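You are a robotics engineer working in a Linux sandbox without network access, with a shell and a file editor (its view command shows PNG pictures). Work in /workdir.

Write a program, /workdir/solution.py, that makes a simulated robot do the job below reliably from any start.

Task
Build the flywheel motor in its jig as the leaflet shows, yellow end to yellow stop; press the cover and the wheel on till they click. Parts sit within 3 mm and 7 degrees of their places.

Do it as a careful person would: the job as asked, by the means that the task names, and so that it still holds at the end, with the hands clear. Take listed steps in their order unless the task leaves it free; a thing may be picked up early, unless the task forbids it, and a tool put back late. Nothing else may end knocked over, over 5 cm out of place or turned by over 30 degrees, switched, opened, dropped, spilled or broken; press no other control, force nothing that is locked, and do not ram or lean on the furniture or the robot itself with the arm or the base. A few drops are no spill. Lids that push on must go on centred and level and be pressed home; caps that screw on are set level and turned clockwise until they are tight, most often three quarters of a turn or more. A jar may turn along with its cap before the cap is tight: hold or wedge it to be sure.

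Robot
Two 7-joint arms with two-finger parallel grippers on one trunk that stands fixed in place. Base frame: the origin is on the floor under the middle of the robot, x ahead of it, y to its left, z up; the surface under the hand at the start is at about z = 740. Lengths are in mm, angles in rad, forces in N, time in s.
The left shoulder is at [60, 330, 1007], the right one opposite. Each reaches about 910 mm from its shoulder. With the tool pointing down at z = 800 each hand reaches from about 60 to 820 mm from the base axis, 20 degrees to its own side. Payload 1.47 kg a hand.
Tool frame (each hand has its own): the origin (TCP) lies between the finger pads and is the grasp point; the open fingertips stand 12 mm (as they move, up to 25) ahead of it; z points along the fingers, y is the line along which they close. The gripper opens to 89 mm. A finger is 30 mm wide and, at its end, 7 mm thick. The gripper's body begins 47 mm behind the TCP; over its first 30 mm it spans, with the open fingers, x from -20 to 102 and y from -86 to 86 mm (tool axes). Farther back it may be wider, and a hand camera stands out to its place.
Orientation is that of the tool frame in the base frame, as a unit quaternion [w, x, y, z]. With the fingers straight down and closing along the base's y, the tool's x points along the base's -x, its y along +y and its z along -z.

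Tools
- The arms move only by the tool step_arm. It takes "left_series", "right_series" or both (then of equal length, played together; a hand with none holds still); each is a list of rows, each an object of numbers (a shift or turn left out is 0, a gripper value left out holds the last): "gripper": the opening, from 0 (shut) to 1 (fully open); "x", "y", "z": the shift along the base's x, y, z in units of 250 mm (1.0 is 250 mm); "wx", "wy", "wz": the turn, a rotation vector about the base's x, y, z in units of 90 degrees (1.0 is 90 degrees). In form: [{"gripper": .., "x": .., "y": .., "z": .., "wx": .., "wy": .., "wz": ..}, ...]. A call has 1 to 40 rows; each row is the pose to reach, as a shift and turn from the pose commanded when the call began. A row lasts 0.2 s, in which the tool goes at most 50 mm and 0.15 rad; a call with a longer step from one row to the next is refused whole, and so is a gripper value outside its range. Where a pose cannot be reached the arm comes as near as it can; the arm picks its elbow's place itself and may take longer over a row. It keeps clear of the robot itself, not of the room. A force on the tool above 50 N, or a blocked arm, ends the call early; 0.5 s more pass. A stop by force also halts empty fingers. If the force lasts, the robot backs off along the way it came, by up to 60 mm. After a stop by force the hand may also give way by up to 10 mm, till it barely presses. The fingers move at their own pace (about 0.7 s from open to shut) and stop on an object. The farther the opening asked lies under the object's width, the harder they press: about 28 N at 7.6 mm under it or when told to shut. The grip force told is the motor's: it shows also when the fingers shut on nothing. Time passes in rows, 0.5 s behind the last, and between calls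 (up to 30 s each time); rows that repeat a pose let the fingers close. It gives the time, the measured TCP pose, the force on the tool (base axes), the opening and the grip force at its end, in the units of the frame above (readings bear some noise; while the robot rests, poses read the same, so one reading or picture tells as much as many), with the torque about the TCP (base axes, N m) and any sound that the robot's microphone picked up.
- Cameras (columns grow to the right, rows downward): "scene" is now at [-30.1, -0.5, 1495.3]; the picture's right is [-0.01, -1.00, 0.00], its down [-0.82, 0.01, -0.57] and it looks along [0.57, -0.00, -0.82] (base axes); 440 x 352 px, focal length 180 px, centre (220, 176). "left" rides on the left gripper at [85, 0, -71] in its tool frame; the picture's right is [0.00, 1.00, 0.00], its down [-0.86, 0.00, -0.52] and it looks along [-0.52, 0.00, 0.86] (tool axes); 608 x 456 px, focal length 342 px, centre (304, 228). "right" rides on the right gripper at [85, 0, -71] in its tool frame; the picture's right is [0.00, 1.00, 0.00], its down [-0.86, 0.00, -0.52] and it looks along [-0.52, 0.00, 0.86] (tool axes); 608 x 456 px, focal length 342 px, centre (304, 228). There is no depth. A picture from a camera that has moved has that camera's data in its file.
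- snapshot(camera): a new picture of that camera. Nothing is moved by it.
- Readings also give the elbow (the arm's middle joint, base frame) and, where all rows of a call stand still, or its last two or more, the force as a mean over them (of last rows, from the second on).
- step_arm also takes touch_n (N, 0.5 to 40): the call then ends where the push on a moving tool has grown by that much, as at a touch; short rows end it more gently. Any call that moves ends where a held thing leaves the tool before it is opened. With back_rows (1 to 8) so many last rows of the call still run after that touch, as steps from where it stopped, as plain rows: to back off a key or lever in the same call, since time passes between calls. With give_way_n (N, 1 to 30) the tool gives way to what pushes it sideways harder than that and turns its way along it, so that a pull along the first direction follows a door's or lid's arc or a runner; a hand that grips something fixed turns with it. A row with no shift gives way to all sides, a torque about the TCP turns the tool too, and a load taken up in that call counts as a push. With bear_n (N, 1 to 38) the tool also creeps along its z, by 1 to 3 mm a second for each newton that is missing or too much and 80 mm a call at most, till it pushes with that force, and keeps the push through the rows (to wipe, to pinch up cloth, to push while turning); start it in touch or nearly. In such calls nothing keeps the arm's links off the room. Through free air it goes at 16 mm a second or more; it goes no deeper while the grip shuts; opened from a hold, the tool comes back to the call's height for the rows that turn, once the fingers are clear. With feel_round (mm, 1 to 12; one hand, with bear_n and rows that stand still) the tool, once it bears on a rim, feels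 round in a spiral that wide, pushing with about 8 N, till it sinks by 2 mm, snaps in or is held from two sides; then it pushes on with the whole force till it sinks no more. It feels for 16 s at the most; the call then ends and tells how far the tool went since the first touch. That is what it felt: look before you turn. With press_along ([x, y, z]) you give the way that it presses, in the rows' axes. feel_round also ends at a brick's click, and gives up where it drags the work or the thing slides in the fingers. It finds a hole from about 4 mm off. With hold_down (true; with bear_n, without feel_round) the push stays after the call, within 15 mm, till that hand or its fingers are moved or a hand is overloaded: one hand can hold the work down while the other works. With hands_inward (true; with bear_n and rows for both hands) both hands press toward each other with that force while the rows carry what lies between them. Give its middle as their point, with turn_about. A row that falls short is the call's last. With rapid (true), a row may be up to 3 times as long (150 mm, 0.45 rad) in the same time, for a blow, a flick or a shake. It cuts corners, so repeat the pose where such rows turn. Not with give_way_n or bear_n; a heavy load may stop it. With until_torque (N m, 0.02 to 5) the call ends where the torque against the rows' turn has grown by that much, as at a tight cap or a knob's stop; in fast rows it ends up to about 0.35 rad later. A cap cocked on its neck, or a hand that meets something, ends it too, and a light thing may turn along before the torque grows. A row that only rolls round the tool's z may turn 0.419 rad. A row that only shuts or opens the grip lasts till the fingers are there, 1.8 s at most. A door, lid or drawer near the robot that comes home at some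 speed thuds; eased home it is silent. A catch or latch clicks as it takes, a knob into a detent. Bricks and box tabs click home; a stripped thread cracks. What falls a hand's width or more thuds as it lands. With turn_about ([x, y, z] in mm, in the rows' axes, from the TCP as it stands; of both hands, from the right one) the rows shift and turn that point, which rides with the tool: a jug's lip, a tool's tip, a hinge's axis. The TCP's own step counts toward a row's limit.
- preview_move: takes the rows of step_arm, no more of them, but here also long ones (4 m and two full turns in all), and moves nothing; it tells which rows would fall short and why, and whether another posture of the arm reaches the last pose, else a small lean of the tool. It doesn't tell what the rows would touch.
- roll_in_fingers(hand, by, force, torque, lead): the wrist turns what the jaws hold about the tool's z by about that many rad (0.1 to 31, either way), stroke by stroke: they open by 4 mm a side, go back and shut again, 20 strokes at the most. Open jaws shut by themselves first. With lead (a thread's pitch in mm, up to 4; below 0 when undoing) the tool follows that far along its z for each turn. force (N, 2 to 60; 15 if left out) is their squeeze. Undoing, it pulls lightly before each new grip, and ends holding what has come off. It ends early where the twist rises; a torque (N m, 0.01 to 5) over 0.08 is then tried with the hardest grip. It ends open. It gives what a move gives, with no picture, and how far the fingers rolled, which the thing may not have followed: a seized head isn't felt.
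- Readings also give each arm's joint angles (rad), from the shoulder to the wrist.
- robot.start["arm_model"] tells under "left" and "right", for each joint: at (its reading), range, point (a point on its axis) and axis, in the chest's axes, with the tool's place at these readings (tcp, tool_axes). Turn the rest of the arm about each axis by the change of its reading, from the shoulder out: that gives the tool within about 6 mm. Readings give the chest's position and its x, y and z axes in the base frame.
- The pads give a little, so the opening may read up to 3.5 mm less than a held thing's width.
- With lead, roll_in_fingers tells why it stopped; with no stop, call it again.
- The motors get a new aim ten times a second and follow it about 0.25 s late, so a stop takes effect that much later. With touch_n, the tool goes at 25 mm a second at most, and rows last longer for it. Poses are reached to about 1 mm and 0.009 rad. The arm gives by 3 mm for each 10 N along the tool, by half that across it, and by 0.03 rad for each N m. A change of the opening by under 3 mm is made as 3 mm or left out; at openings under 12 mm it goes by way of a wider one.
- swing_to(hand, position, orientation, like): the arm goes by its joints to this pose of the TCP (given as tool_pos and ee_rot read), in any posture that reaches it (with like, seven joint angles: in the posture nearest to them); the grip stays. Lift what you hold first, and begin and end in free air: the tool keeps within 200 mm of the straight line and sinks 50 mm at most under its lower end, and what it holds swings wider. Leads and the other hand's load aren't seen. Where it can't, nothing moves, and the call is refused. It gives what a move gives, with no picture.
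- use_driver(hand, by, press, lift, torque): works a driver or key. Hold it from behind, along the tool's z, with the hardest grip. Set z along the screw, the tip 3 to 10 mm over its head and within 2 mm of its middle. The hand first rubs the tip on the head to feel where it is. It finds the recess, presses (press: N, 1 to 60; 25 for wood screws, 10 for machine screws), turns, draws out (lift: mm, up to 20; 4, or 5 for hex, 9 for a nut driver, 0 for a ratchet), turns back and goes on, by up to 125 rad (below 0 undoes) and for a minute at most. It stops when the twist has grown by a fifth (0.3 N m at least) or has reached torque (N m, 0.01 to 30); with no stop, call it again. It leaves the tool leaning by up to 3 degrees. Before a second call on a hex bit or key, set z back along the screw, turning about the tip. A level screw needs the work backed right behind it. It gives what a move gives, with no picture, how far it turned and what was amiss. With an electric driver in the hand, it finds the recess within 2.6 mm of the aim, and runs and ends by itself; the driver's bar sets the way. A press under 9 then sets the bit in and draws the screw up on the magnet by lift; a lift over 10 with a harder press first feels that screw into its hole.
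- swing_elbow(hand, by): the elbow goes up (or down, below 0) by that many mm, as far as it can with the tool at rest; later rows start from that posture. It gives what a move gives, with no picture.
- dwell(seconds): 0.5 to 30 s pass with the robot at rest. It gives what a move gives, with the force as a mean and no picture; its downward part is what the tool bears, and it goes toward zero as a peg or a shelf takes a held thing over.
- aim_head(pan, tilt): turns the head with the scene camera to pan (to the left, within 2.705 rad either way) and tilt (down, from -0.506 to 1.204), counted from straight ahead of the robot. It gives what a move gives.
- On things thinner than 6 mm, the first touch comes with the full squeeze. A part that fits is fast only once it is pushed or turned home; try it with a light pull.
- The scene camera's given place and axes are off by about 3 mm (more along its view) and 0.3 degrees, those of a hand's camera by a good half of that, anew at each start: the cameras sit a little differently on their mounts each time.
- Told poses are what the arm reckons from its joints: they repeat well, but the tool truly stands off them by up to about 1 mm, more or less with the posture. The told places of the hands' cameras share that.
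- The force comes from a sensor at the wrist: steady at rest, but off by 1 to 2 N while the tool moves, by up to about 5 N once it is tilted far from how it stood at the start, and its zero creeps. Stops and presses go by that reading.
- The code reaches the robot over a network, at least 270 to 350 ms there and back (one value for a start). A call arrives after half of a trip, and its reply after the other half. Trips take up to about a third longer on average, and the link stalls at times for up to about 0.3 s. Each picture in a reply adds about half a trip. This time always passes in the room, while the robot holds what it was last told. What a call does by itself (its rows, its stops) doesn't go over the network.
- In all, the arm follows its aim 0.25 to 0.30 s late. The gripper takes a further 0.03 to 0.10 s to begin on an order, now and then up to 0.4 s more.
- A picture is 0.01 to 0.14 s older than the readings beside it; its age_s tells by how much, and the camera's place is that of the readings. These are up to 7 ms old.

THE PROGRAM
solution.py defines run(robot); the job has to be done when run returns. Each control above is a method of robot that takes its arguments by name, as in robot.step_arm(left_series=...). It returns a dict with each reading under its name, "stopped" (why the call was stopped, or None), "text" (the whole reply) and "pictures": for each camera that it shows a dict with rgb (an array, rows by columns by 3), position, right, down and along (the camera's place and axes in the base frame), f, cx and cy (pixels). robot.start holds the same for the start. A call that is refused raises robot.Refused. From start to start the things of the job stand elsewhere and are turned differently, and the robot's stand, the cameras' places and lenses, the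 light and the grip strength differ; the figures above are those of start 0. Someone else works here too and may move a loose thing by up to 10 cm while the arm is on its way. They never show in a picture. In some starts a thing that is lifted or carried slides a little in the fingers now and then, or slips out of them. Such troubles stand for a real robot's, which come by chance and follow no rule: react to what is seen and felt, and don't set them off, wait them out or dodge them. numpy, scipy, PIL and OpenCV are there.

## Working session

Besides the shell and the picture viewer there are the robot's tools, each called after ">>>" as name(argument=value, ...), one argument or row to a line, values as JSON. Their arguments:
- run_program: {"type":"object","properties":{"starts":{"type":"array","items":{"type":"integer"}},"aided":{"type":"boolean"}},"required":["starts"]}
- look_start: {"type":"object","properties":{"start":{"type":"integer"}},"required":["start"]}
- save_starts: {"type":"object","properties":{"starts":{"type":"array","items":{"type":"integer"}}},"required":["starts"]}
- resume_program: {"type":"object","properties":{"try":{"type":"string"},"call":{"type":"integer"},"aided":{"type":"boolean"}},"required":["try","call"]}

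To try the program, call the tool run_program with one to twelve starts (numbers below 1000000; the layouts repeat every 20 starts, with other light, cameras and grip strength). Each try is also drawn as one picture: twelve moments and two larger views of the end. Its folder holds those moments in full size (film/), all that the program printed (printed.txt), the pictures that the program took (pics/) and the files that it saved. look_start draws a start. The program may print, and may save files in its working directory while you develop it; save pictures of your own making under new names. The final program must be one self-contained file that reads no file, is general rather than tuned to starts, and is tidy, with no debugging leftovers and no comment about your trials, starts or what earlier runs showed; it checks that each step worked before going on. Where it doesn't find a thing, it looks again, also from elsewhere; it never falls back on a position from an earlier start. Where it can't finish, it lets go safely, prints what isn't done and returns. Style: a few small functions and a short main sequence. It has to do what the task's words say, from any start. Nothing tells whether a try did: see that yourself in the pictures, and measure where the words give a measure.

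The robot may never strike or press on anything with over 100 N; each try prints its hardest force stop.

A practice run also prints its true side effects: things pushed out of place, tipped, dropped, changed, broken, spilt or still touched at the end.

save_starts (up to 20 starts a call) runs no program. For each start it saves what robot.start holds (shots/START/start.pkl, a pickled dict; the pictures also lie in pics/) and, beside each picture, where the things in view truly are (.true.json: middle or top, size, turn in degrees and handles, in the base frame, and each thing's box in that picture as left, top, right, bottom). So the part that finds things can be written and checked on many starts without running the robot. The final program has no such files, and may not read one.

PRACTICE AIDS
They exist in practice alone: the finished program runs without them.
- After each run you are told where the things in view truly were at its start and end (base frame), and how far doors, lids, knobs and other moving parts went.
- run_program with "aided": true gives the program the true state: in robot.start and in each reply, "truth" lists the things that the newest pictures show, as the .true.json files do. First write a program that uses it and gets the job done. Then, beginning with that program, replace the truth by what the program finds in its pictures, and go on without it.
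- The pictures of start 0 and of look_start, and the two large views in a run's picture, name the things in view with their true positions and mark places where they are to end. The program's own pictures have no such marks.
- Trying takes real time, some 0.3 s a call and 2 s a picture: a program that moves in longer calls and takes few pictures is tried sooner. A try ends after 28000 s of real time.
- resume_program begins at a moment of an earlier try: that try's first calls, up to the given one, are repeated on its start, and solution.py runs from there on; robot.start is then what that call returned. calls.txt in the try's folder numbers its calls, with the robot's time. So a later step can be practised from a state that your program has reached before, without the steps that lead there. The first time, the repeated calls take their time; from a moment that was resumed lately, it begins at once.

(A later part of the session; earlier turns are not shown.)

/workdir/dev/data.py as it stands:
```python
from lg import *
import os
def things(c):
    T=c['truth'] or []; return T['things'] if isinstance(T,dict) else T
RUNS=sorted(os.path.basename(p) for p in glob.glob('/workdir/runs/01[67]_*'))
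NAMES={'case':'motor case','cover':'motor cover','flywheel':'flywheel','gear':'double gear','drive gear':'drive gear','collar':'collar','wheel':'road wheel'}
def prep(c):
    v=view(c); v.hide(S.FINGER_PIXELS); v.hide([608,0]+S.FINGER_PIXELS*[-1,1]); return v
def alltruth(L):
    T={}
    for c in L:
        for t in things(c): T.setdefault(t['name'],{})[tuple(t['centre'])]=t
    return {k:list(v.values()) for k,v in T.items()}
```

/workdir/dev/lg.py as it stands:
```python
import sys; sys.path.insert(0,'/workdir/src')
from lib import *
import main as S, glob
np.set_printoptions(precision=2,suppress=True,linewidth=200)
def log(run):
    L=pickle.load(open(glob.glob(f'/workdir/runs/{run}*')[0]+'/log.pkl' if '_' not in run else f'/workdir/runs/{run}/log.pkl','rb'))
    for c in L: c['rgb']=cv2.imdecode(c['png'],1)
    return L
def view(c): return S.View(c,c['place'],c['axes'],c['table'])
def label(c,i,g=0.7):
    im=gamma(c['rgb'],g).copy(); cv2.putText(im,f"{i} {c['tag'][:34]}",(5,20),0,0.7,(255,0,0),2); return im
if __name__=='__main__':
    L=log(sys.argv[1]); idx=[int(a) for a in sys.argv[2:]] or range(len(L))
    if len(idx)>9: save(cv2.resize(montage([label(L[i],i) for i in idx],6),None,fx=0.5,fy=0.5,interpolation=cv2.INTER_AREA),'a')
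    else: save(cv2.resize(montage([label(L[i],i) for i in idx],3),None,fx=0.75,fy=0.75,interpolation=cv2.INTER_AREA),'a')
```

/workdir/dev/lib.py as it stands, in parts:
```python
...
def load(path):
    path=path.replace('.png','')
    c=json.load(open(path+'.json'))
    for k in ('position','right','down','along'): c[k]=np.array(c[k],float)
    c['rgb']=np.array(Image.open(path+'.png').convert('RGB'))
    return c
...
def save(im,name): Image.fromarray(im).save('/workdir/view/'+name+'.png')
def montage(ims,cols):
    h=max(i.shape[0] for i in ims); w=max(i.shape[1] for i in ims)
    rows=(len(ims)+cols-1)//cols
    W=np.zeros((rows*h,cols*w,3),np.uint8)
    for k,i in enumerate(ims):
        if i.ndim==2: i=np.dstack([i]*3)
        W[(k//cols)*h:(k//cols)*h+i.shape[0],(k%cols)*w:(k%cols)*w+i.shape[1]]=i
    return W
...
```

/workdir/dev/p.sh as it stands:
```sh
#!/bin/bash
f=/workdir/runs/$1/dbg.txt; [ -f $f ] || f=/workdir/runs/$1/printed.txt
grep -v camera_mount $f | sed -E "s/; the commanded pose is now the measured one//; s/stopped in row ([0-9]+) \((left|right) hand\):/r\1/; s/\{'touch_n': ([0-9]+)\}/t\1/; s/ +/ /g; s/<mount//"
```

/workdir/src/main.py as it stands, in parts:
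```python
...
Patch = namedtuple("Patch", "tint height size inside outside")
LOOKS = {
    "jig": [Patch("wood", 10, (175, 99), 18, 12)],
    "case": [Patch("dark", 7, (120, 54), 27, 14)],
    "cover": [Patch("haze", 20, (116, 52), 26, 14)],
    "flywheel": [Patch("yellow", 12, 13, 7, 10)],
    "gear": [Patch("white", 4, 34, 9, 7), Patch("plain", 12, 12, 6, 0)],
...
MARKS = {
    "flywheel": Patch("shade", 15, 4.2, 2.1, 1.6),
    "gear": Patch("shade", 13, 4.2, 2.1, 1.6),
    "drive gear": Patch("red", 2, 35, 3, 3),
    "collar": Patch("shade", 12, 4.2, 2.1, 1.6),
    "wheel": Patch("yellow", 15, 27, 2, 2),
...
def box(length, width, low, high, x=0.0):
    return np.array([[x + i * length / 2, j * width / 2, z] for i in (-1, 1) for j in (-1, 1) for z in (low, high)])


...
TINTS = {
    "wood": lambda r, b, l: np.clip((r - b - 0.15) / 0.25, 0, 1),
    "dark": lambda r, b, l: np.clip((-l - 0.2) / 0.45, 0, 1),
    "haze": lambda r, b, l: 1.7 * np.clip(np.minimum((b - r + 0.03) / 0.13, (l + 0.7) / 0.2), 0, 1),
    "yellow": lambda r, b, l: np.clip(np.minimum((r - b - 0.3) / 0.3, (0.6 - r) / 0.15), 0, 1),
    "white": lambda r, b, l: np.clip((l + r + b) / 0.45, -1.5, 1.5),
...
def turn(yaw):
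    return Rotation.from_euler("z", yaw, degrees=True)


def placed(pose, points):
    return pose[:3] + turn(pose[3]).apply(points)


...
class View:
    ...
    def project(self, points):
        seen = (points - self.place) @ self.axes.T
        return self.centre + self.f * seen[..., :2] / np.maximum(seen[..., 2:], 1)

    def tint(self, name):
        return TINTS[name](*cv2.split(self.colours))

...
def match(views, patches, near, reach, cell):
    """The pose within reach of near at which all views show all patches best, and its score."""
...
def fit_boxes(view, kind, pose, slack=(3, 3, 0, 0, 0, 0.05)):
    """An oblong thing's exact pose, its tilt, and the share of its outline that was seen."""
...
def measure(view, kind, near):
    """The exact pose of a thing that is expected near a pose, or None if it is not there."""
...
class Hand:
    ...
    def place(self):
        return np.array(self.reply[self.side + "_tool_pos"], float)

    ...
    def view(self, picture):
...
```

```bash
cd /workdir/dev; python - <<'E'
import pickle,numpy as np
np.set_printoptions(precision=1,suppress=True,linewidth=200)
for i in range(0,60):
    s=pickle.load(open(f'/workdir/shots/{i}/start.pkl','rb'))
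    if i<20 or s['right_joint angles'][0]<0 or s['left_joint angles'][0]<0: print(i,np.array(s['left_joint angles']),np.array(s['left_tool_pos']).round(),np.array(s['left_ee_rot']),'|',np.array(s['right_joint angles']),np.array(s['right_tool_pos']).round(),np.array(s['right_ee_rot']))
for side in ('left','right'): print([j['range'] for j in s['arm_model'][side]['joints']] if 'joints' in s['arm_model'][side] else s['arm_model'][side])
E
for r in ../runs/01[67]_*; do echo -n "${r: -3} "; grep "travel<park" $r/dbg.txt | head -2 | sed -E 's/.* q ([^ ]+) el (\[[^]]*\]).*/\1 \2/' | tr '\n' '|'; grep -c "out of reach" $r/dbg.txt; done
```

```text
0 [ 0.7 -0.1 -0.2  1.9 -0.   1.4 -2.6] [ 448.  117. 1059.] [0. 0. 1. 0.] | [ 1.3 -0.7 -0.7  2.2 -0.5  1.6 -2.4] [ 390. -250. 1073.] [0. 0. 1. 0.]
1 [ 1.  -0.2 -0.4  2.  -0.1  1.3 -2.6] [ 443.  132. 1050.] [0. 0. 1. 0.] | [ 1.3 -0.8 -0.7  2.2 -0.5  1.6 -2.4] [ 383. -259. 1078.] [0. 0. 1. 0.]
2 [ 0.5 -0.1  0.   2.1  0.   1.2 -2.6] [449. 110. 995.] [0. 0. 1. 0.] | [ 1.1 -0.7 -0.9  2.2 -0.5  1.4 -2.7] [ 428. -338. 1035.] [0. 0. 1. 0.]
3 [ 0.7 -0.3 -0.3  2.2 -0.1  1.2 -2.7] [ 429.  173. 1005.] [0. 0. 1. 0.] | [-0.5  0.5  0.9  1.5 -0.4  1.3 -2.7] [ 626. -225.  987.] [ 0. -0.  1.  0.]
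4 [ 0.7 -0.2 -0.2  2.1 -0.1  1.3 -2.7] [ 437.  151. 1037.] [0. 0. 1. 0.] | [-1.1  0.5  1.6  1.9 -0.6  1.3 -2.4] [ 525. -198.  984.] [0. 0. 1. 0.]
5 [ 0.6 -0.5 -0.3  2.2 -0.1  1.4 -2.7] [ 397.  238. 1047.] [0. 0. 1. 0.] | [ 0.8 -0.3 -0.2  2.1 -0.1  1.4 -2.5] [ 374. -114. 1076.] [0. 0. 1. 0.]
6 [ 0.7 -0.2 -0.2  2.1 -0.   1.3 -2.7] [ 439.  147. 1036.] [0. 0. 1. 0.] | [ 1.6 -0.7 -1.1  2.2 -0.6  1.4 -2.3] [ 441. -220. 1005.] [0. 0. 1. 0.]
7 [ 1.8 -0.6 -1.3  2.  -0.5  1.3 -2.4] [489. 214. 999.] [0. 0. 1. 0.] | [ 1.4 -0.5 -0.8  2.1 -0.4  1.5 -2.4] [ 418. -200. 1064.] [0. 0. 1. 0.]
8 [ 0.7 -0.3 -0.3  2.2 -0.1  1.2 -2.7] [ 428.  174. 1019.] [0. 0. 1. 0.] | [ 1.5 -0.3 -0.9  2.  -0.3  1.4 -2.5] [ 440. -144. 1064.] [0. 0. 1. 0.]
9 [ 0.6 -0.2  0.1  1.9  0.   1.4 -2.4] [ 388.   49. 1088.] [0. 0. 1. 0.] | [ 1.2 -0.7 -0.9  2.2 -0.5  1.4 -2.7] [ 427. -338. 1012.] [0. 0. 1. 0.]
10 [ 0.7 -0.2 -0.2  2.2 -0.1  1.2 -2.7] [430. 170. 997.] [-0.  0.  1.  0.] | [ 1.6 -0.7 -1.1  2.2 -0.6  1.3 -2.4] [ 453. -231.  987.] [0. 0. 1. 0.]
11 [ 0.7 -0.2 -0.2  2.  -0.1  1.3 -2.7] [ 438.  152. 1052.] [0. 0. 1. 0.] | [ 1.5 -0.4 -0.9  2.  -0.3  1.4 -2.4] [ 432. -167. 1069.] [0. 0. 1. 0.]
12 [ 2.1 -0.7 -1.6  1.8 -0.7  1.4 -2.5] [561. 228. 990.] [0. 0. 1. 0.] | [ 2.1 -0.8 -1.6  1.7 -0.8  1.5 -2.6] [ 587. -307. 1002.] [0. 0. 1. 0.]
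13 [ 0.1  0.   0.2  1.9 -0.   1.2 -2.9] [530. 201. 991.] [0. 0. 1. 0.] | [ 1.4 -0.5 -0.8  2.1 -0.4  1.5 -2.4] [ 417. -200. 1065.] [0. 0. 1. 0.]
14 [ 1.1 -0.4 -0.4  2.1 -0.1  1.4 -2.4] [ 371.  127. 1079.] [0. 0. 1. 0.] | [ 1.4 -0.6 -0.8  2.1 -0.4  1.5 -2.4] [ 412. -212. 1072.] [0. 0. 1. 0.]
15 [ 0.7 -0.1 -0.2  2.1 -0.   1.1 -2.6] [445. 127. 984.] [0. 0. 1. 0.] | [-1.4  0.5  1.7  1.9 -0.5  1.4 -2.7] [ 530. -301. 1010.] [0. 0. 1. 0.]
16 [ 0.5 -0.1  0.1  1.9  0.   1.3 -2.6] [ 453.   96. 1032.] [ 0. -0.  1. -0.] | [ 1.4 -0.8 -0.8  2.1 -0.5  1.6 -2.4] [ 407. -273. 1088.] [0. 0. 1. 0.]
17 [ 0.7 -0.1 -0.2  1.9 -0.   1.3 -2.6] [ 446.  123. 1052.] [0. 0. 1. 0.] | [-1.  -0.6  0.8  2.3  0.5  1.4  2.7] [ 418. -332. 1011.] [0. 0. 1. 0.]
18 [ 0.7 -0.2 -0.2  2.1 -0.   1.2 -2.6] [442. 138. 996.] [0. 0. 1. 0.] | [ 1.4 -0.5 -0.8  2.1 -0.4  1.5 -2.4] [ 417. -201. 1071.] [0. 0. 1. 0.]
19 [ 0.7 -0.1 -0.2  2.  -0.   1.3 -2.6] [ 447.  120. 1025.] [0. 0. 1. 0.] | [ 1.3 -0.8 -0.7  2.2 -0.5  1.6 -2.4] [ 375. -271. 1082.] [-0.  0.  1.  0.]
20 [ 0.7 -0.2 -0.2  2.1 -0.   1.2 -2.7] [ 438.  149. 1013.] [0. 0. 1. 0.] | [-1.   0.7  1.4  1.7 -0.7  1.4 -2.6] [ 596. -271.  983.] [0. 0. 1. 0.]
22 [ 0.5 -0.1  0.   1.9  0.   1.3 -2.6] [ 453.   95. 1045.] [-0.  0.  1.  0.] | [-1.1 -0.4  0.8  2.   0.2  1.4  2.8] [ 461. -393. 1064.] [-0.  0.  1.  0.]
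24 [ 1.4 -0.4 -1.1  2.2 -0.4  1.2 -2.6] [469. 229. 980.] [0. 0. 1. 0.] | [-1.1  0.6  1.5  1.7 -0.7  1.4 -2.6] [ 583. -288.  987.] [0. 0. 1. 0.]
33 [ 0.7 -0.1 -0.2  2.1 -0.   1.2 -2.6] [444. 131. 991.] [0. 0. 1. 0.] | [-1.3  0.4  1.6  1.9 -0.5  1.3 -2.7] [ 545. -278. 1004.] [-0. -0.  1.  0.]
41 [-0.5  0.4  0.8  1.6 -0.3  1.2 -2.7] [600. 204. 978.] [-0.  0.  1. -0.] | [ 1.4 -0.6 -0.8  2.1 -0.4  1.4 -2.4] [ 417. -200. 1039.] [ 0.  0.  1. -0.]
47 [ 0.7 -0.3 -0.2  2.2 -0.1  1.2 -2.7] [ 430.  171. 1007.] [0. 0. 1. 0.] | [-1.1  0.6  1.5  1.9 -0.6  1.3 -2.5] [ 551. -243.  986.] [0. 0. 1. 0.]
52 [ 1.1 -0.3 -0.4  2.1 -0.1  1.4 -2.4] [ 376.  111. 1073.] [0. 0. 1. 0.] | [-0.9 -0.3  0.1  2.   0.   1.4  2.3] [ 345. -611. 1081.] [0. 0. 1. 0.]
{'at': [0.09303, 0.06999, 0.39357, 1.83853, -0.02985, 1.23814, -2.64679], 'range': [[-3.05433, 3.05433], [-2.02458, 2.05949], [-3.05433, 3.05433], [-0.05236, 3.15905], [-3.05433, 3.05433], [-1.65806, 3.10669], [-3.05433, 3.05433]], 'point': [[60.0, 330.0, 0.0], [60.0, 330.0, 0.0], [80.4, 328.1, 292.3], [126.7, 303.6, 288.9], [434.9, 139.7, 250.4], [434.9, 139.7, 250.4], [501.8, 103.6, 153.4]], 'axis': [[0.0, 0.0, -1.0], [0.0929, 0.9957, 0.0], [-0.0696, 0.0065, -0.9976], [0.4667, 0.884, -0.0268], [-0.8318, 0.4491, 0.3262], [0.4755, 0.8797, 0.0013], [-0.001, -0.001, 1.0]], 'slides': [False, False, False, False, False, False, False], 'tcp': [502.0, 103.8, 3.6], 'tool_axes': [[-1.0, 0.0008, -0.001], [0.0008, 1.0, 0.001], [0.001, 0.001, -1.0]]}
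{'at': [1.27339, -0.76411, -0.72763, 2.21552, -0.47909, 1.5495, -2.42793], 'range': [[-3.05433, 3.05433], [-2.02458, 2.05949], [-3.05433, 3.05433], [-0.05236, 3.15905], [-3.05433, 3.05433], [-1.65806, 3.10669], [-3.05433, 3.05433]], 'point': [[60.0, -330.0, 0.0], [60.0, -330.0, 0.0], [0.6, -523.8, 211.5], [42.3, -507.0, 238.7], [325.7, -309.1, 300.3], [325.7, -309.1, 300.3], [383.3, -259.4, 203.3]], 'axis': [[0.0, 0.0, 1.0], [-0.9561, 0.293, 0.0], [-0.2027, -0.6615, 0.722], [-0.5733, 0.6779, 0.4601], [0.7563, 0.6539, -0.0209], [-0.654, 0.7565, -0.0007], [0.0008, -0.0003, -1.0]], 'slides': [False, False, False, False, False, False, False], 'tcp': [383.4, -259.5, 53.5], 'tool_axes': [[-1.0, 0.0007, -0.0008], [0.0007, 1.0, -0.0003], [0.0008, -0.0003, -1.0]]}
100 1.1,-0.5,-0.7,1.7,-0.3,1.8,-1.9 [-439 1284]|0.8,-0.4,-0.5,1.8,-0.2,1.7,-2.1 [ 395 1296]|0
101 1.1,-0.5,-0.7,1.7,-0.3,1.8,-1.9 [-439 1284]|0.3,-0.3,-0.1,1.8,-0.0,1.7,-2.2 [ 348 1301]|0
102 1.1,-0.5,-0.7,1.7,-0.3,1.8,-1.9 [-436 1285]|0.4,-0.3,-0.2,1.7,-0.1,1.7,-2.2 [ 356 1301]|0
103 -1.9,0.6,2.4,1.7,-0.4,1.8,-1.9 [-460 1275]|1.2,-0.5,-0.7,1.7,-0.4,1.8,-1.9 [ 448 1280]|1
104 1.2,-0.5,-0.7,1.7,-0.4,1.8,-1.9 [-449 1280]|0.5,-0.3,-0.3,1.7,-0.1,1.7,-2.2 [ 366 1300]|1
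105 0.3,-0.3,-0.1,1.8,-0.0,1.7,-2.2 [-350 1301]|0.9,-0.4,-0.6,1.7,-0.2,1.8,-2.0 [ 412 1292]|0
106 1.1,-0.5,-0.7,1.7,-0.3,1.8,-1.9 [-439 1284]|0.5,-0.3,-0.3,1.8,-0.1,1.7,-2.2 [ 367 1300]|0
107 1.3,-0.6,-0.8,1.7,-0.4,1.8,-1.8 [-467 1271]|0.5,-0.3,-0.3,1.8,-0.1,1.7,-2.2 [ 367 1300]|0
108 -1.8,0.6,2.3,1.7,-0.4,1.8,-1.8 [-468 1270]|1.0,-0.5,-0.6,1.7,-0.3,1.8,-2.0 [ 423 1289]|0
109 1.1,-0.5,-0.7,1.7,-0.3,1.8,-2.0 [-431 1287]|0.2,-0.3,-0.1,1.7,-0.0,1.7,-2.2 [ 346 1301]|1
110 1.0,-0.4,-0.6,1.7,-0.3,1.8,-2.0 [-419 1290]|0.5,-0.3,-0.3,1.8,-0.1,1.7,-2.2 [ 368 1300]|0
111 1.1,-0.5,-0.7,1.7,-0.3,1.8,-1.9 [-438 1284]|1.3,-0.6,-0.8,1.7,-0.4,1.8,-1.8 [ 463 1273]|0
112 -1.9,-1.1,0.7,1.6,0.9,2.3,3.1 [-108 1168]|0.5,-0.3,-0.3,1.8,-0.1,1.7,-2.2 [ 367 1300]|3
113 1.1,-0.5,-0.7,1.7,-0.3,1.8,-1.9 [-438 1284]|-0.7,-0.4,0.6,1.8,0.2,1.7,-2.5 [ 260 1293]|0
114 1.1,-0.5,-0.7,1.7,-0.3,1.8,-1.9 [-440 1283]|0.5,-0.3,-0.3,1.7,-0.1,1.7,-2.2 [ 366 1300]|1
115 0.9,-0.4,-0.6,1.7,-0.2,1.7,-2.0 [-413 1292]|0.6,-0.4,-0.4,1.8,-0.1,1.7,-2.1 [ 377 1299]|1
116 -1.9,-1.1,0.7,1.6,0.9,2.3,3.1 [-107 1166]|0.5,-0.3,-0.3,1.8,-0.1,1.7,-2.2 [ 368 1300]|2
117 0.9,-0.4,-0.6,1.7,-0.2,1.7,-2.0 [-411 1292]|0.2,-0.3,-0.1,1.8,-0.0,1.7,-2.2 [ 347 1301]|0
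118 1.2,-0.5,-0.7,1.7,-0.3,1.8,-1.9 [-440 1283]|0.5,-0.3,-0.3,1.8,-0.1,1.7,-2.2 [ 371 1300]|1
119 -1.9,-1.1,0.7,1.6,0.9,2.3,3.1 [-107 1166]|0.5,-0.3,-0.3,1.7,-0.1,1.7,-2.2 [ 367 1300]|2
```

```bash
cd /workdir/dev; for s in 016_start103 016_start104 016_start109 017_start114 017_start115 017_start118; do echo $s; ./p.sh $s | grep -v -E "look|match|fit_" | grep -B1 "out of reach" | sed -E 's/ F \[[^]]*\]//' | cut -c1-330; done; cat arm.py | head -50
```

```text
016_start103
 17 l :travel to [600. 16.3 850. ] yaw 270.0 err [-0.3 -0.2 -0.3] op 88.9 q 1.3,1.0,-1.2,1.4,1.0,1.3,1.6 el [ 93 1139] 
 23 l :travel to [ 650. 30.3 1060. ] yaw 90.0 err [ -4.8 0. -14.1] op 88.9 q 0.6,0.9,-0.5,0.5,0.4,1.8,-1.0 el [ 203 1145] ['left hand out of reach, approached as far as the arm can: row 23 (row 23: the arm is stretched; short by 6.0 mm and 0.07 rad)']
016_start104
 16 l :travel to [600.1 15.7 850. ] yaw 270.0 err [-0. 0.6 0.1] op 88.8 q 1.0,0.8,-0.7,1.5,0.5,1.1,1.8 el [ 152 1193] 
 23 l :travel to [ 650.1 29.7 1060. ] yaw 90.0 err [ -4.2 -0.4 -13.3] op 88.8 q 0.5,0.9,-0.2,0.4,0.1,1.8,-0.9 el [ 207 1137] ['left hand out of reach, approached as far as the arm can: row 23 (row 23: the arm is stretched; short by 5.0 mm and 0.07 rad)']
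016_start109
 19 l :travel to [548.8 -85. 850. ] yaw 270.0 err [-0.1 -0.4 -0.1] op 88.7 q 1.0,0.7,-0.4,1.4,0.3,1.1,2.1 el [ 145 1190] 
 26 l :travel to [ 598.8 -71. 1060. ] yaw 90.0 err [ -7.9 -1. -26.1] op 88.7 q 0.6,1.0,0.1,0.3,-0.0,1.8,-0.5 el [ 163 1119] ['left hand out of reach, approached as far as the arm can: row 22 (row 22: the arm is stretched; short by 10.0 mm and 0.14 rad)']
017_start114
 18 l :travel to [599.6 15.4 850. ] yaw 270.0 err [0.3 0.2 0.4] op 88.8 q 1.0,0.8,-0.7,1.5,0.5,1.1,1.8 el [ 150 1192] 
 25 l :travel to [ 649.6 29.4 1060. ] yaw 90.0 err [ -4.1 -0.5 -15. ] op 88.8 q 0.5,0.9,-0.2,0.5,0.1,1.7,-0.9 el [ 208 1156] ['left hand out of reach, approached as far as the arm can: row 23 (row 23: the arm is stretched; short by 6.0 mm and 0.07 rad)']
017_start115
 17 l :travel to [549.6 -85.2 850. ] yaw 270.0 err [-0.1 -0.1 0.4] op 88.7 q 1.2,0.8,-0.7,1.4,0.5,1.1,2.0 el [ 120 1176] 
 22 l :travel to [ 599.6 -71.2 1060. ] yaw 90.0 err [ -8.1 -1.8 -30.2] op 88.7 q 0.7,1.0,-0.2,0.4,0.2,1.8,-0.5 el [ 166 1133] ['left hand out of reach, approached as far as the arm can: row 21 (row 21: the arm is stretched; short by 5.0 mm and 0.07 rad)']
017_start118
 18 l :travel to [599.7 15.4 850. ] yaw 270.0 err [-0.1 -0.5 0.1] op 88.9 q 1.1,0.8,-0.7,1.5,0.5,1.1,1.8 el [ 146 1190] 
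 24 l :travel to [ 649.7 29.4 1060. ] yaw 90.0 err [ -3.3 -1. -14.1] op 88.9 q 0.5,0.9,-0.2,0.4,0.2,1.8,-0.9 el [ 207 1138] ['left hand out of reach, approached as far as the arm can: row 23 (row 23: the arm is stretched; short by 5.0 mm and 0.07 rad)']
import numpy as np, json, time, pickle
from scipy.spatial.transform import Rotation as Rot

def quat_R(q): return Rot.from_quat([q[1],q[2],q[3],q[0]])
DOWN = quat_R([0,0,1,0])
def pose(yaw=0, pitch=0):
    return Rot.from_euler('z',yaw,degrees=True)*Rot.from_euler('y',-pitch,degrees=True)*DOWN
def tip(op): return 25.3-55+np.sqrt(55**2-(op/2-9)**2)
def rz(v,yaw): return Rot.from_euler('z',yaw,degrees=True).apply(v)
LOG=[]
class Arm:
    def __init__(s, robot, side, turn=0):
        s.robot=robot; s.side=side; s.r=robot.start; s.sync(); s.turn=turn
        s.turn=s.turn+((s.yaw-s.turn+180)%360-180)
    def sync(s): s.aim=s.p; s.aimR=s.R
    @property
    def p(s): return np.array(s.r[s.side+'_tool_pos'])
    @property
    def R(s): return quat_R(s.r[s.side+'_ee_rot'])
    @property
    def yaw(s):
        v=s.R.apply([-1,0,0]); return np.degrees(np.arctan2(v[1],v[0]))
    def show(s,tag=''):
        r=s.r;k=s.side+'_'
        extra=[l for l in r['text'].split('\n') if not l.startswith(('left_','right_','time_s','chest','head pan','left joints','right joints','stopped'))]
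        tilt=np.degrees(s.R.apply([0,0,1])[:2])
        print(tag,s.side[0],'t',r['time_s'],'p',s.p,'yaw %.1f'%s.yaw,'tilt',np.round(tilt,1),'F',r[k+'wrist_force'],'T',r[k+'torque'],'op',r[k+'opening'],r[k+'grasp_force'],'q',np.round(r[k+'joint angles'],1),(r['stopped'] or '').replace('the force on the tool changed by as much as was asked','touch')[:260],extra)
    def go(s,p=None,yaw=None,grip=None,step=45,hold=0,pitch=0,tag='',**kw):
        p=s.aim if p is None else np.array(p,float); yaw=s.turn if yaw is None else yaw
        d=p-s.aim
        n=int(max(1,np.ceil(np.linalg.norm(d)/step),np.ceil((abs(yaw-s.turn)+abs(pitch))/8)))
        rows=[]
        for k in range(1,n+1+hold):
            a=min(1,k/n); w=(pose(s.turn+(yaw-s.turn)*a,pitch*a)*s.aimR.inv()).as_rotvec()
            row=dict(zip(('x','y','z','wx','wy','wz'),[float(v) for v in np.r_[d*a/250,w/(np.pi/2)]]))
            if grip is not None: row['gripper']=float(grip/89)
            rows.append(row)
        s.r=s.robot.step_arm(**{s.side+'_series':rows},**kw)
        s.aim=p; s.aimR=pose(yaw,pitch); s.turn=yaw
        if "row's line" in (s.r['stopped'] or ''):
            u=d/np.linalg.norm(d); s.aim=p+u*((s.p-p)@u)
        elif s.r['stopped'] or 'bear_n' in kw: s.sync()
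        s.show(tag+str(np.round(p,1)))
        return s.r
    def exact(s,p,yaw=None,**kw):
        s.go(np.array(p)+[0,0,8],yaw,**kw)
        s.go(p,step=4,tag=' fin')
    def down(s,dz,**kw): return s.go(s.aim-[0,0,dz],**kw)
    def grip(s,mm): s.go(grip=mm,tag='grip %s'%mm)
    def dwell(s,t=0.5): s.r=s.robot.dwell(seconds=t); s.show('dwell')
```

```bash
cd /workdir/dev; cat > t23.py <<'E'
from data import *
from main import Patch
import sys
S.TINTS['brass']=lambda r,b,l: np.clip(np.minimum((r-b-0.08)/0.3,(0.6-r)/0.15),0,1)
S.TINTS['steel']=lambda r,b,l: np.clip(np.minimum((0.5-abs(r-b))/0.3,(l+1.1)/0.4),0,1)
S.LOOKS['flywheel']=[Patch('brass',12,13,7,10),Patch('steel',7,34,8,0)]
DZ=float(sys.argv[1]) if len(sys.argv)>1 else 0
K={v:k for k,v in NAMES.items()}; E={}
for r in RUNS:
    L=log(r); out=r[-3:]; J=[]
    for c in L:
        if c['tag']=='scene': continue
        v=view(c); v.place[2]+=DZ
        if c['tag']=='jig' and c['tool'][2]<860:
            p=np.r_[S.placed(np.r_[c['tool'],c['yaw']],[6,0,0])[:2],740,-90]
            q,_,sh=S.fit_boxes(v,'jig',S.fit_boxes(v,'jig',p)[0]); q4=S.fit_boxes(v,'jig',q,(3,3,3,0,0,.05))[0]; J.append(q)
            out+=' | %s %.1f %.1f %.1f z%.1f s%.2f'%(c['side'][0],q[0],q[1],q[3],q4[2]-740,sh)
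        if c['tag'].startswith('hover') and c['tool'][2]<805:
            name=c['tag'][6:]; kind=K[name]; ts=[t for t in things(c) if t['name']==name and np.hypot(*(np.array(t['centre'][:2])-c['tool'][:2]))<10]
            if not ts: continue
            t=ts[0]; z=t['foot_top_z'][0]; near=np.r_[np.array(t['centre'][:2])+[3,-4],z]
            sc=S.match([v],S.LOOKS[kind],near,25,2 if kind in S.BOXES else 1)
            p=S.measure(v,kind,near)
            if p is None: print(r,kind,'NONE',sc); continue
            d=S.turn(-c['yaw']).apply(np.r_[p[:2]-t['centre'][:2],0]); rough=S.turn(-c['yaw']).apply(np.r_[sc[0][:2]-t['centre'][:2],0])
            s2=S.fit_boxes(v,kind,p)[2] if kind in S.BOXES else S.match([v],[S.MARKS[kind]],p,1,.2)[1]
            E.setdefault(kind,[]).append([d[0],d[1],(p[3]-t['yaw']+180)%360-180 if kind in S.BOXES else 0,sc[1],s2,rough[0],rough[1]])
    if len(J)==3: E.setdefault('jig',[]).append(np.r_[(J[1]-J[0])[:2],(J[2]-J[0])[:2]])
    if len(sys.argv)<2: print(out)
for k,e in E.items(): e=np.array(e); print(k,len(e),'mean',e.mean(0),'sd',e.std(0),'\n    min',e.min(0),'max',e.max(0))
E
python t23.py
```

```text
016_start100 cover NONE (array([527., 211., 740., 125.]), np.float64(0.8768056631088257))
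100 | l 549.8 9.6 -90.1 z-44.8 s0.98 | l 549.6 11.2 -90.0 z-0.4 s0.98 | r 550.1 10.3 -90.0 z-1.0 s0.98
016_start101 cover NONE (array([529., 277., 740.,  10.]), np.float64(0.9068384766578674))
101 | l 550.2 -40.2 -89.9 z-45.6 s0.91 | l 550.1 -38.8 -89.8 z-0.8 s0.96 | r 549.7 -39.7 -90.2 z0.5 s0.96
016_start102 cover NONE (array([387.,  83., 740., 160.]), np.float64(0.8595975041389465))
102 | l 499.9 -90.3 -89.8 z-0.0 s0.96 | l 500.2 -89.5 -89.9 z0.7 s0.97 | r 500.2 -89.9 -90.1 z0.4 s0.97
016_start103 cover NONE (array([518., 170., 740.,  65.]), np.float64(0.8041665554046631))
103 | l 599.6 9.0 -90.0 z-44.8 s0.98 | l 600.3 10.8 -89.9 z0.9 s0.90 | r 600.0 10.2 -90.1 z1.3 s0.85
104 | l 600.3 9.3 -90.0 z-1.2 s0.98 | l 600.1 11.1 -90.1 z-0.4 s0.96 | r 600.0 11.1 -90.1 z0.1 s0.97
016_start105 cover NONE (array([420., 254., 740., 145.]), np.float64(0.84784996509552))
105 | l 549.4 108.7 -90.1 z-47.5 s0.99 | l 550.2 110.1 -90.0 z2.3 s0.82 | r 548.7 110.9 -90.0 z-0.1 s0.94
016_start106 cover NONE (array([404., 100., 740., 115.]), np.float64(0.8570358157157898))
106 | l 550.1 59.6 -90.1 z-45.7 s0.96 | l 550.7 61.7 -90.0 z-0.3 s0.96 | r 551.1 59.7 -90.1 z1.4 s0.98
016_start107 cover NONE (array([356., 206., 740., 110.]), np.float64(0.7966192960739136))
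107 | l 499.6 8.4 -89.9 z-0.8 s0.98 | l 500.7 10.7 -89.6 z0.8 s0.97 | r 499.7 11.1 -90.2 z-0.0 s0.96
108 | l 599.9 59.4 -90.0 z-0.4 s0.98 | l 599.9 60.8 -90.0 z0.2 s0.97 | r 600.3 61.0 -90.2 z0.9 s0.97
016_start109 cover NONE (array([428.,  52., 740.,  75.]), np.float64(0.8086447715759277))
109 | l 548.9 -91.0 -90.0 z-1.0 s0.96 | l 549.5 -89.8 -90.0 z1.1 s0.91 | r 549.6 -88.8 -90.0 z0.4 s0.95
017_start110 cover NONE (array([432.,   9., 740.,  65.]), np.float64(0.8445460200309753))
110 | l 548.9 8.8 -90.1 z-1.1 s0.95 | l 549.2 10.0 -90.2 z-1.2 s0.96 | r 550.3 10.0 -90.3 z0.5 s0.97
017_start111 cover NONE (array([421., 169., 740., 155.]), np.float64(0.8844060897827148))
111 | l 549.1 8.6 -90.0 z-0.9 s0.95 | l 550.3 10.3 -89.9 z-0.3 s0.96 | r 551.1 11.4 -90.1 z1.4 s0.94
112 | l 599.8 9.5 -90.0 z-0.4 s0.98 | l 600.6 10.5 -89.8 z0.6 s0.96
017_start113 cover NONE (array([594., 323., 740.,  55.]), np.float64(0.8790305256843567))
113 | l 549.6 58.8 -90.0 z-1.0 s0.99 | l 549.8 60.0 -89.9 z-0.2 s0.97 | r 550.2 60.8 -90.1 z0.1 s0.97
017_start114 cover NONE (array([486., 233., 740.,  50.]), np.float64(0.7968546748161316))
114 | l 599.5 9.1 -90.1 z-0.4 s0.99 | l 599.6 10.5 -90.0 z-0.7 s0.97 | r 600.2 10.6 -90.2 z1.3 s0.95
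017_start115 cover NONE (array([496.,  78., 740.,  50.]), np.float64(0.7851132750511169))
115 | l 549.2 -91.1 -89.9 z-0.7 s0.96 | l 549.8 -90.0 -89.8 z-0.2 s0.98 | r 549.9 -89.6 -90.0 z-1.2 s0.98
017_start116 cover NONE (array([462., 233., 740.,  75.]), np.float64(0.8017260432243347))
116 | l 550.1 -40.9 -89.9 z-0.8 s0.97 | l 551.1 -39.2 -90.0 z0.4 s0.98
017_start117 cover NONE (array([432.,  73., 740., 120.]), np.float64(0.8247499465942383))
117 | l 549.5 -40.3 -90.1 z-1.1 s0.98 | l 549.5 -38.6 -89.8 z-1.1 s0.96 | r 549.6 -37.4 -90.0 z-1.0 s0.96
017_start118 cover NONE (array([571., 266., 740., 125.]), np.float64(0.7994664311408997))
118 | l 599.7 9.1 -89.9 z-45.2 s0.97 | l 600.5 10.3 -89.8 z-0.0 s0.97 | r 600.5 9.8 -90.2 z0.8 s0.97
017_start119 cover NONE (array([425.,  63., 740.,  70.]), np.float64(0.8270111680030823))
119 | l 549.9 -40.3 -89.9 z-0.8 s0.99 | l 550.3 -38.8 -89.9 z0.0 s0.96
case 19 mean [-0.73 -0.19 -0.02  0.71  0.67 -0.01  0.34] sd [0.66 0.63 0.25 0.07 0.08 2.17 1.11] 
    min [-1.98 -1.63 -0.54  0.54  0.56 -3.7  -1.94] max [0.34 0.75 0.42 0.84 0.81 3.64 2.17]
flywheel 16 mean [-0.55  0.28  0.    0.89  1.1  -0.44  0.38] sd [0.59 0.5  0.   0.02 0.07 0.79 0.48] 
    min [-1.8  -0.4   0.    0.85  0.95 -2.    0.  ] max [0.4  1.4  0.   0.91 1.18 1.   1.  ]
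gear 17 mean [-0.18 -0.09  0.    1.    0.94  1.06 -2.18] sd [0.5  0.48 0.   0.   0.05 0.87 0.98] 
    min [-1.4 -0.8  0.   1.   0.8 -1.  -3. ] max [0.6  1.2  0.   1.   1.01 2.   0.  ]
drive gear 17 mean [-0.09  0.15  0.    0.87  0.75 -1.35  0.35] sd [0.47 0.45 0.   0.02 0.02 0.59 0.48] 
    min [-1.4  -0.4   0.    0.85  0.71 -3.    0.  ] max [ 0.6   1.    0.    0.9   0.78 -1.    1.  ]
collar 17 mean [-0.76  0.09  0.    0.77  0.81  0.12  0.18] sd [0.53 0.59 0.   0.02 0.05 0.58 0.71] 
    min [-1.4  -0.6   0.    0.73  0.68 -1.   -1.  ] max [0.2  1.6  0.   0.79 0.9  1.   2.  ]
wheel 17 mean [-1.12  0.34  0.    0.91  0.59 -1.06  0.06] sd [0.55 0.6  0.   0.01 0.05 0.42 0.54] 
    min [-2.   -0.8   0.    0.89  0.49 -2.   -1.  ] max [0.   1.6  0.   0.93 0.7  0.   1.  ]
jig 17 mean [0.39 1.48 0.47 1.52] sd [0.42 0.36 0.63 0.82] 
    min [-0.16  0.74 -0.66  0.12] max [1.17 2.23 1.92 2.83]
cover 3 mean [   8.79   -0.13 -119.61    0.91    0.55   13.38    1.1 ] sd [ 1.53  0.25 84.73  0.06  0.02  4.49  0.79] 
    min [   7.29   -0.33 -179.55    0.83    0.53    7.28    0.01] max [10.9   0.22  0.21  0.95  0.59 17.97  1.83]
```

```bash
cd /workdir/dev; cat > t24.py <<'E'
from data import *
ims=[];ims2=[]
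for r in RUNS[::2][:7]:
    c=[c for c in log(r) if c['tag']=='hover motor cover'][0]; v=view(c); t=[t for t in things(c) if t['name']=='motor cover'][0]
    ims.append(c['rgb'][20:456,170:440].copy())
    a=np.uint8(np.clip(128+v.tint('cool')*600,0,255)); a=np.dstack([a]*3)
    pose=np.r_[t['centre'][:2],740,t['yaw']]
    for p in v.project(S.placed(pose,np.r_[S.box(113,47,0,32),[[33.9,0,32]]])): cv2.circle(a,tuple(np.int32(p+.5).tolist()),2,(255,0,0),-1)
    ims2.append(a[20:456,170:440])
save(montage(ims+ims2,7),'a')
c=[c for c in log(RUNS[0]) if c['tag']=='jig'][0]; v=view(c)
for sl in (0,.1,1,3): print(S.fit_boxes(v,'jig',np.array([549.8,9.6,740,-90.1]),(3,3,sl,0,0,.05)))
E
python t24.py
```

```text
(array([549.75,   9.58, 740.  , -90.11]), np.float64(0.0), np.float64(0.9754601226993865))
(array([549.74,   9.86, 739.04, -90.11]), np.float64(0.0), np.float64(0.9938650306748467))
(array([549.38,  19.96, 695.19, -90.04]), np.float64(0.0), np.float64(0.5460122699386503))
(array([549.38,  19.96, 695.18, -90.04]), np.float64(0.0), np.float64(0.5460122699386503))
```

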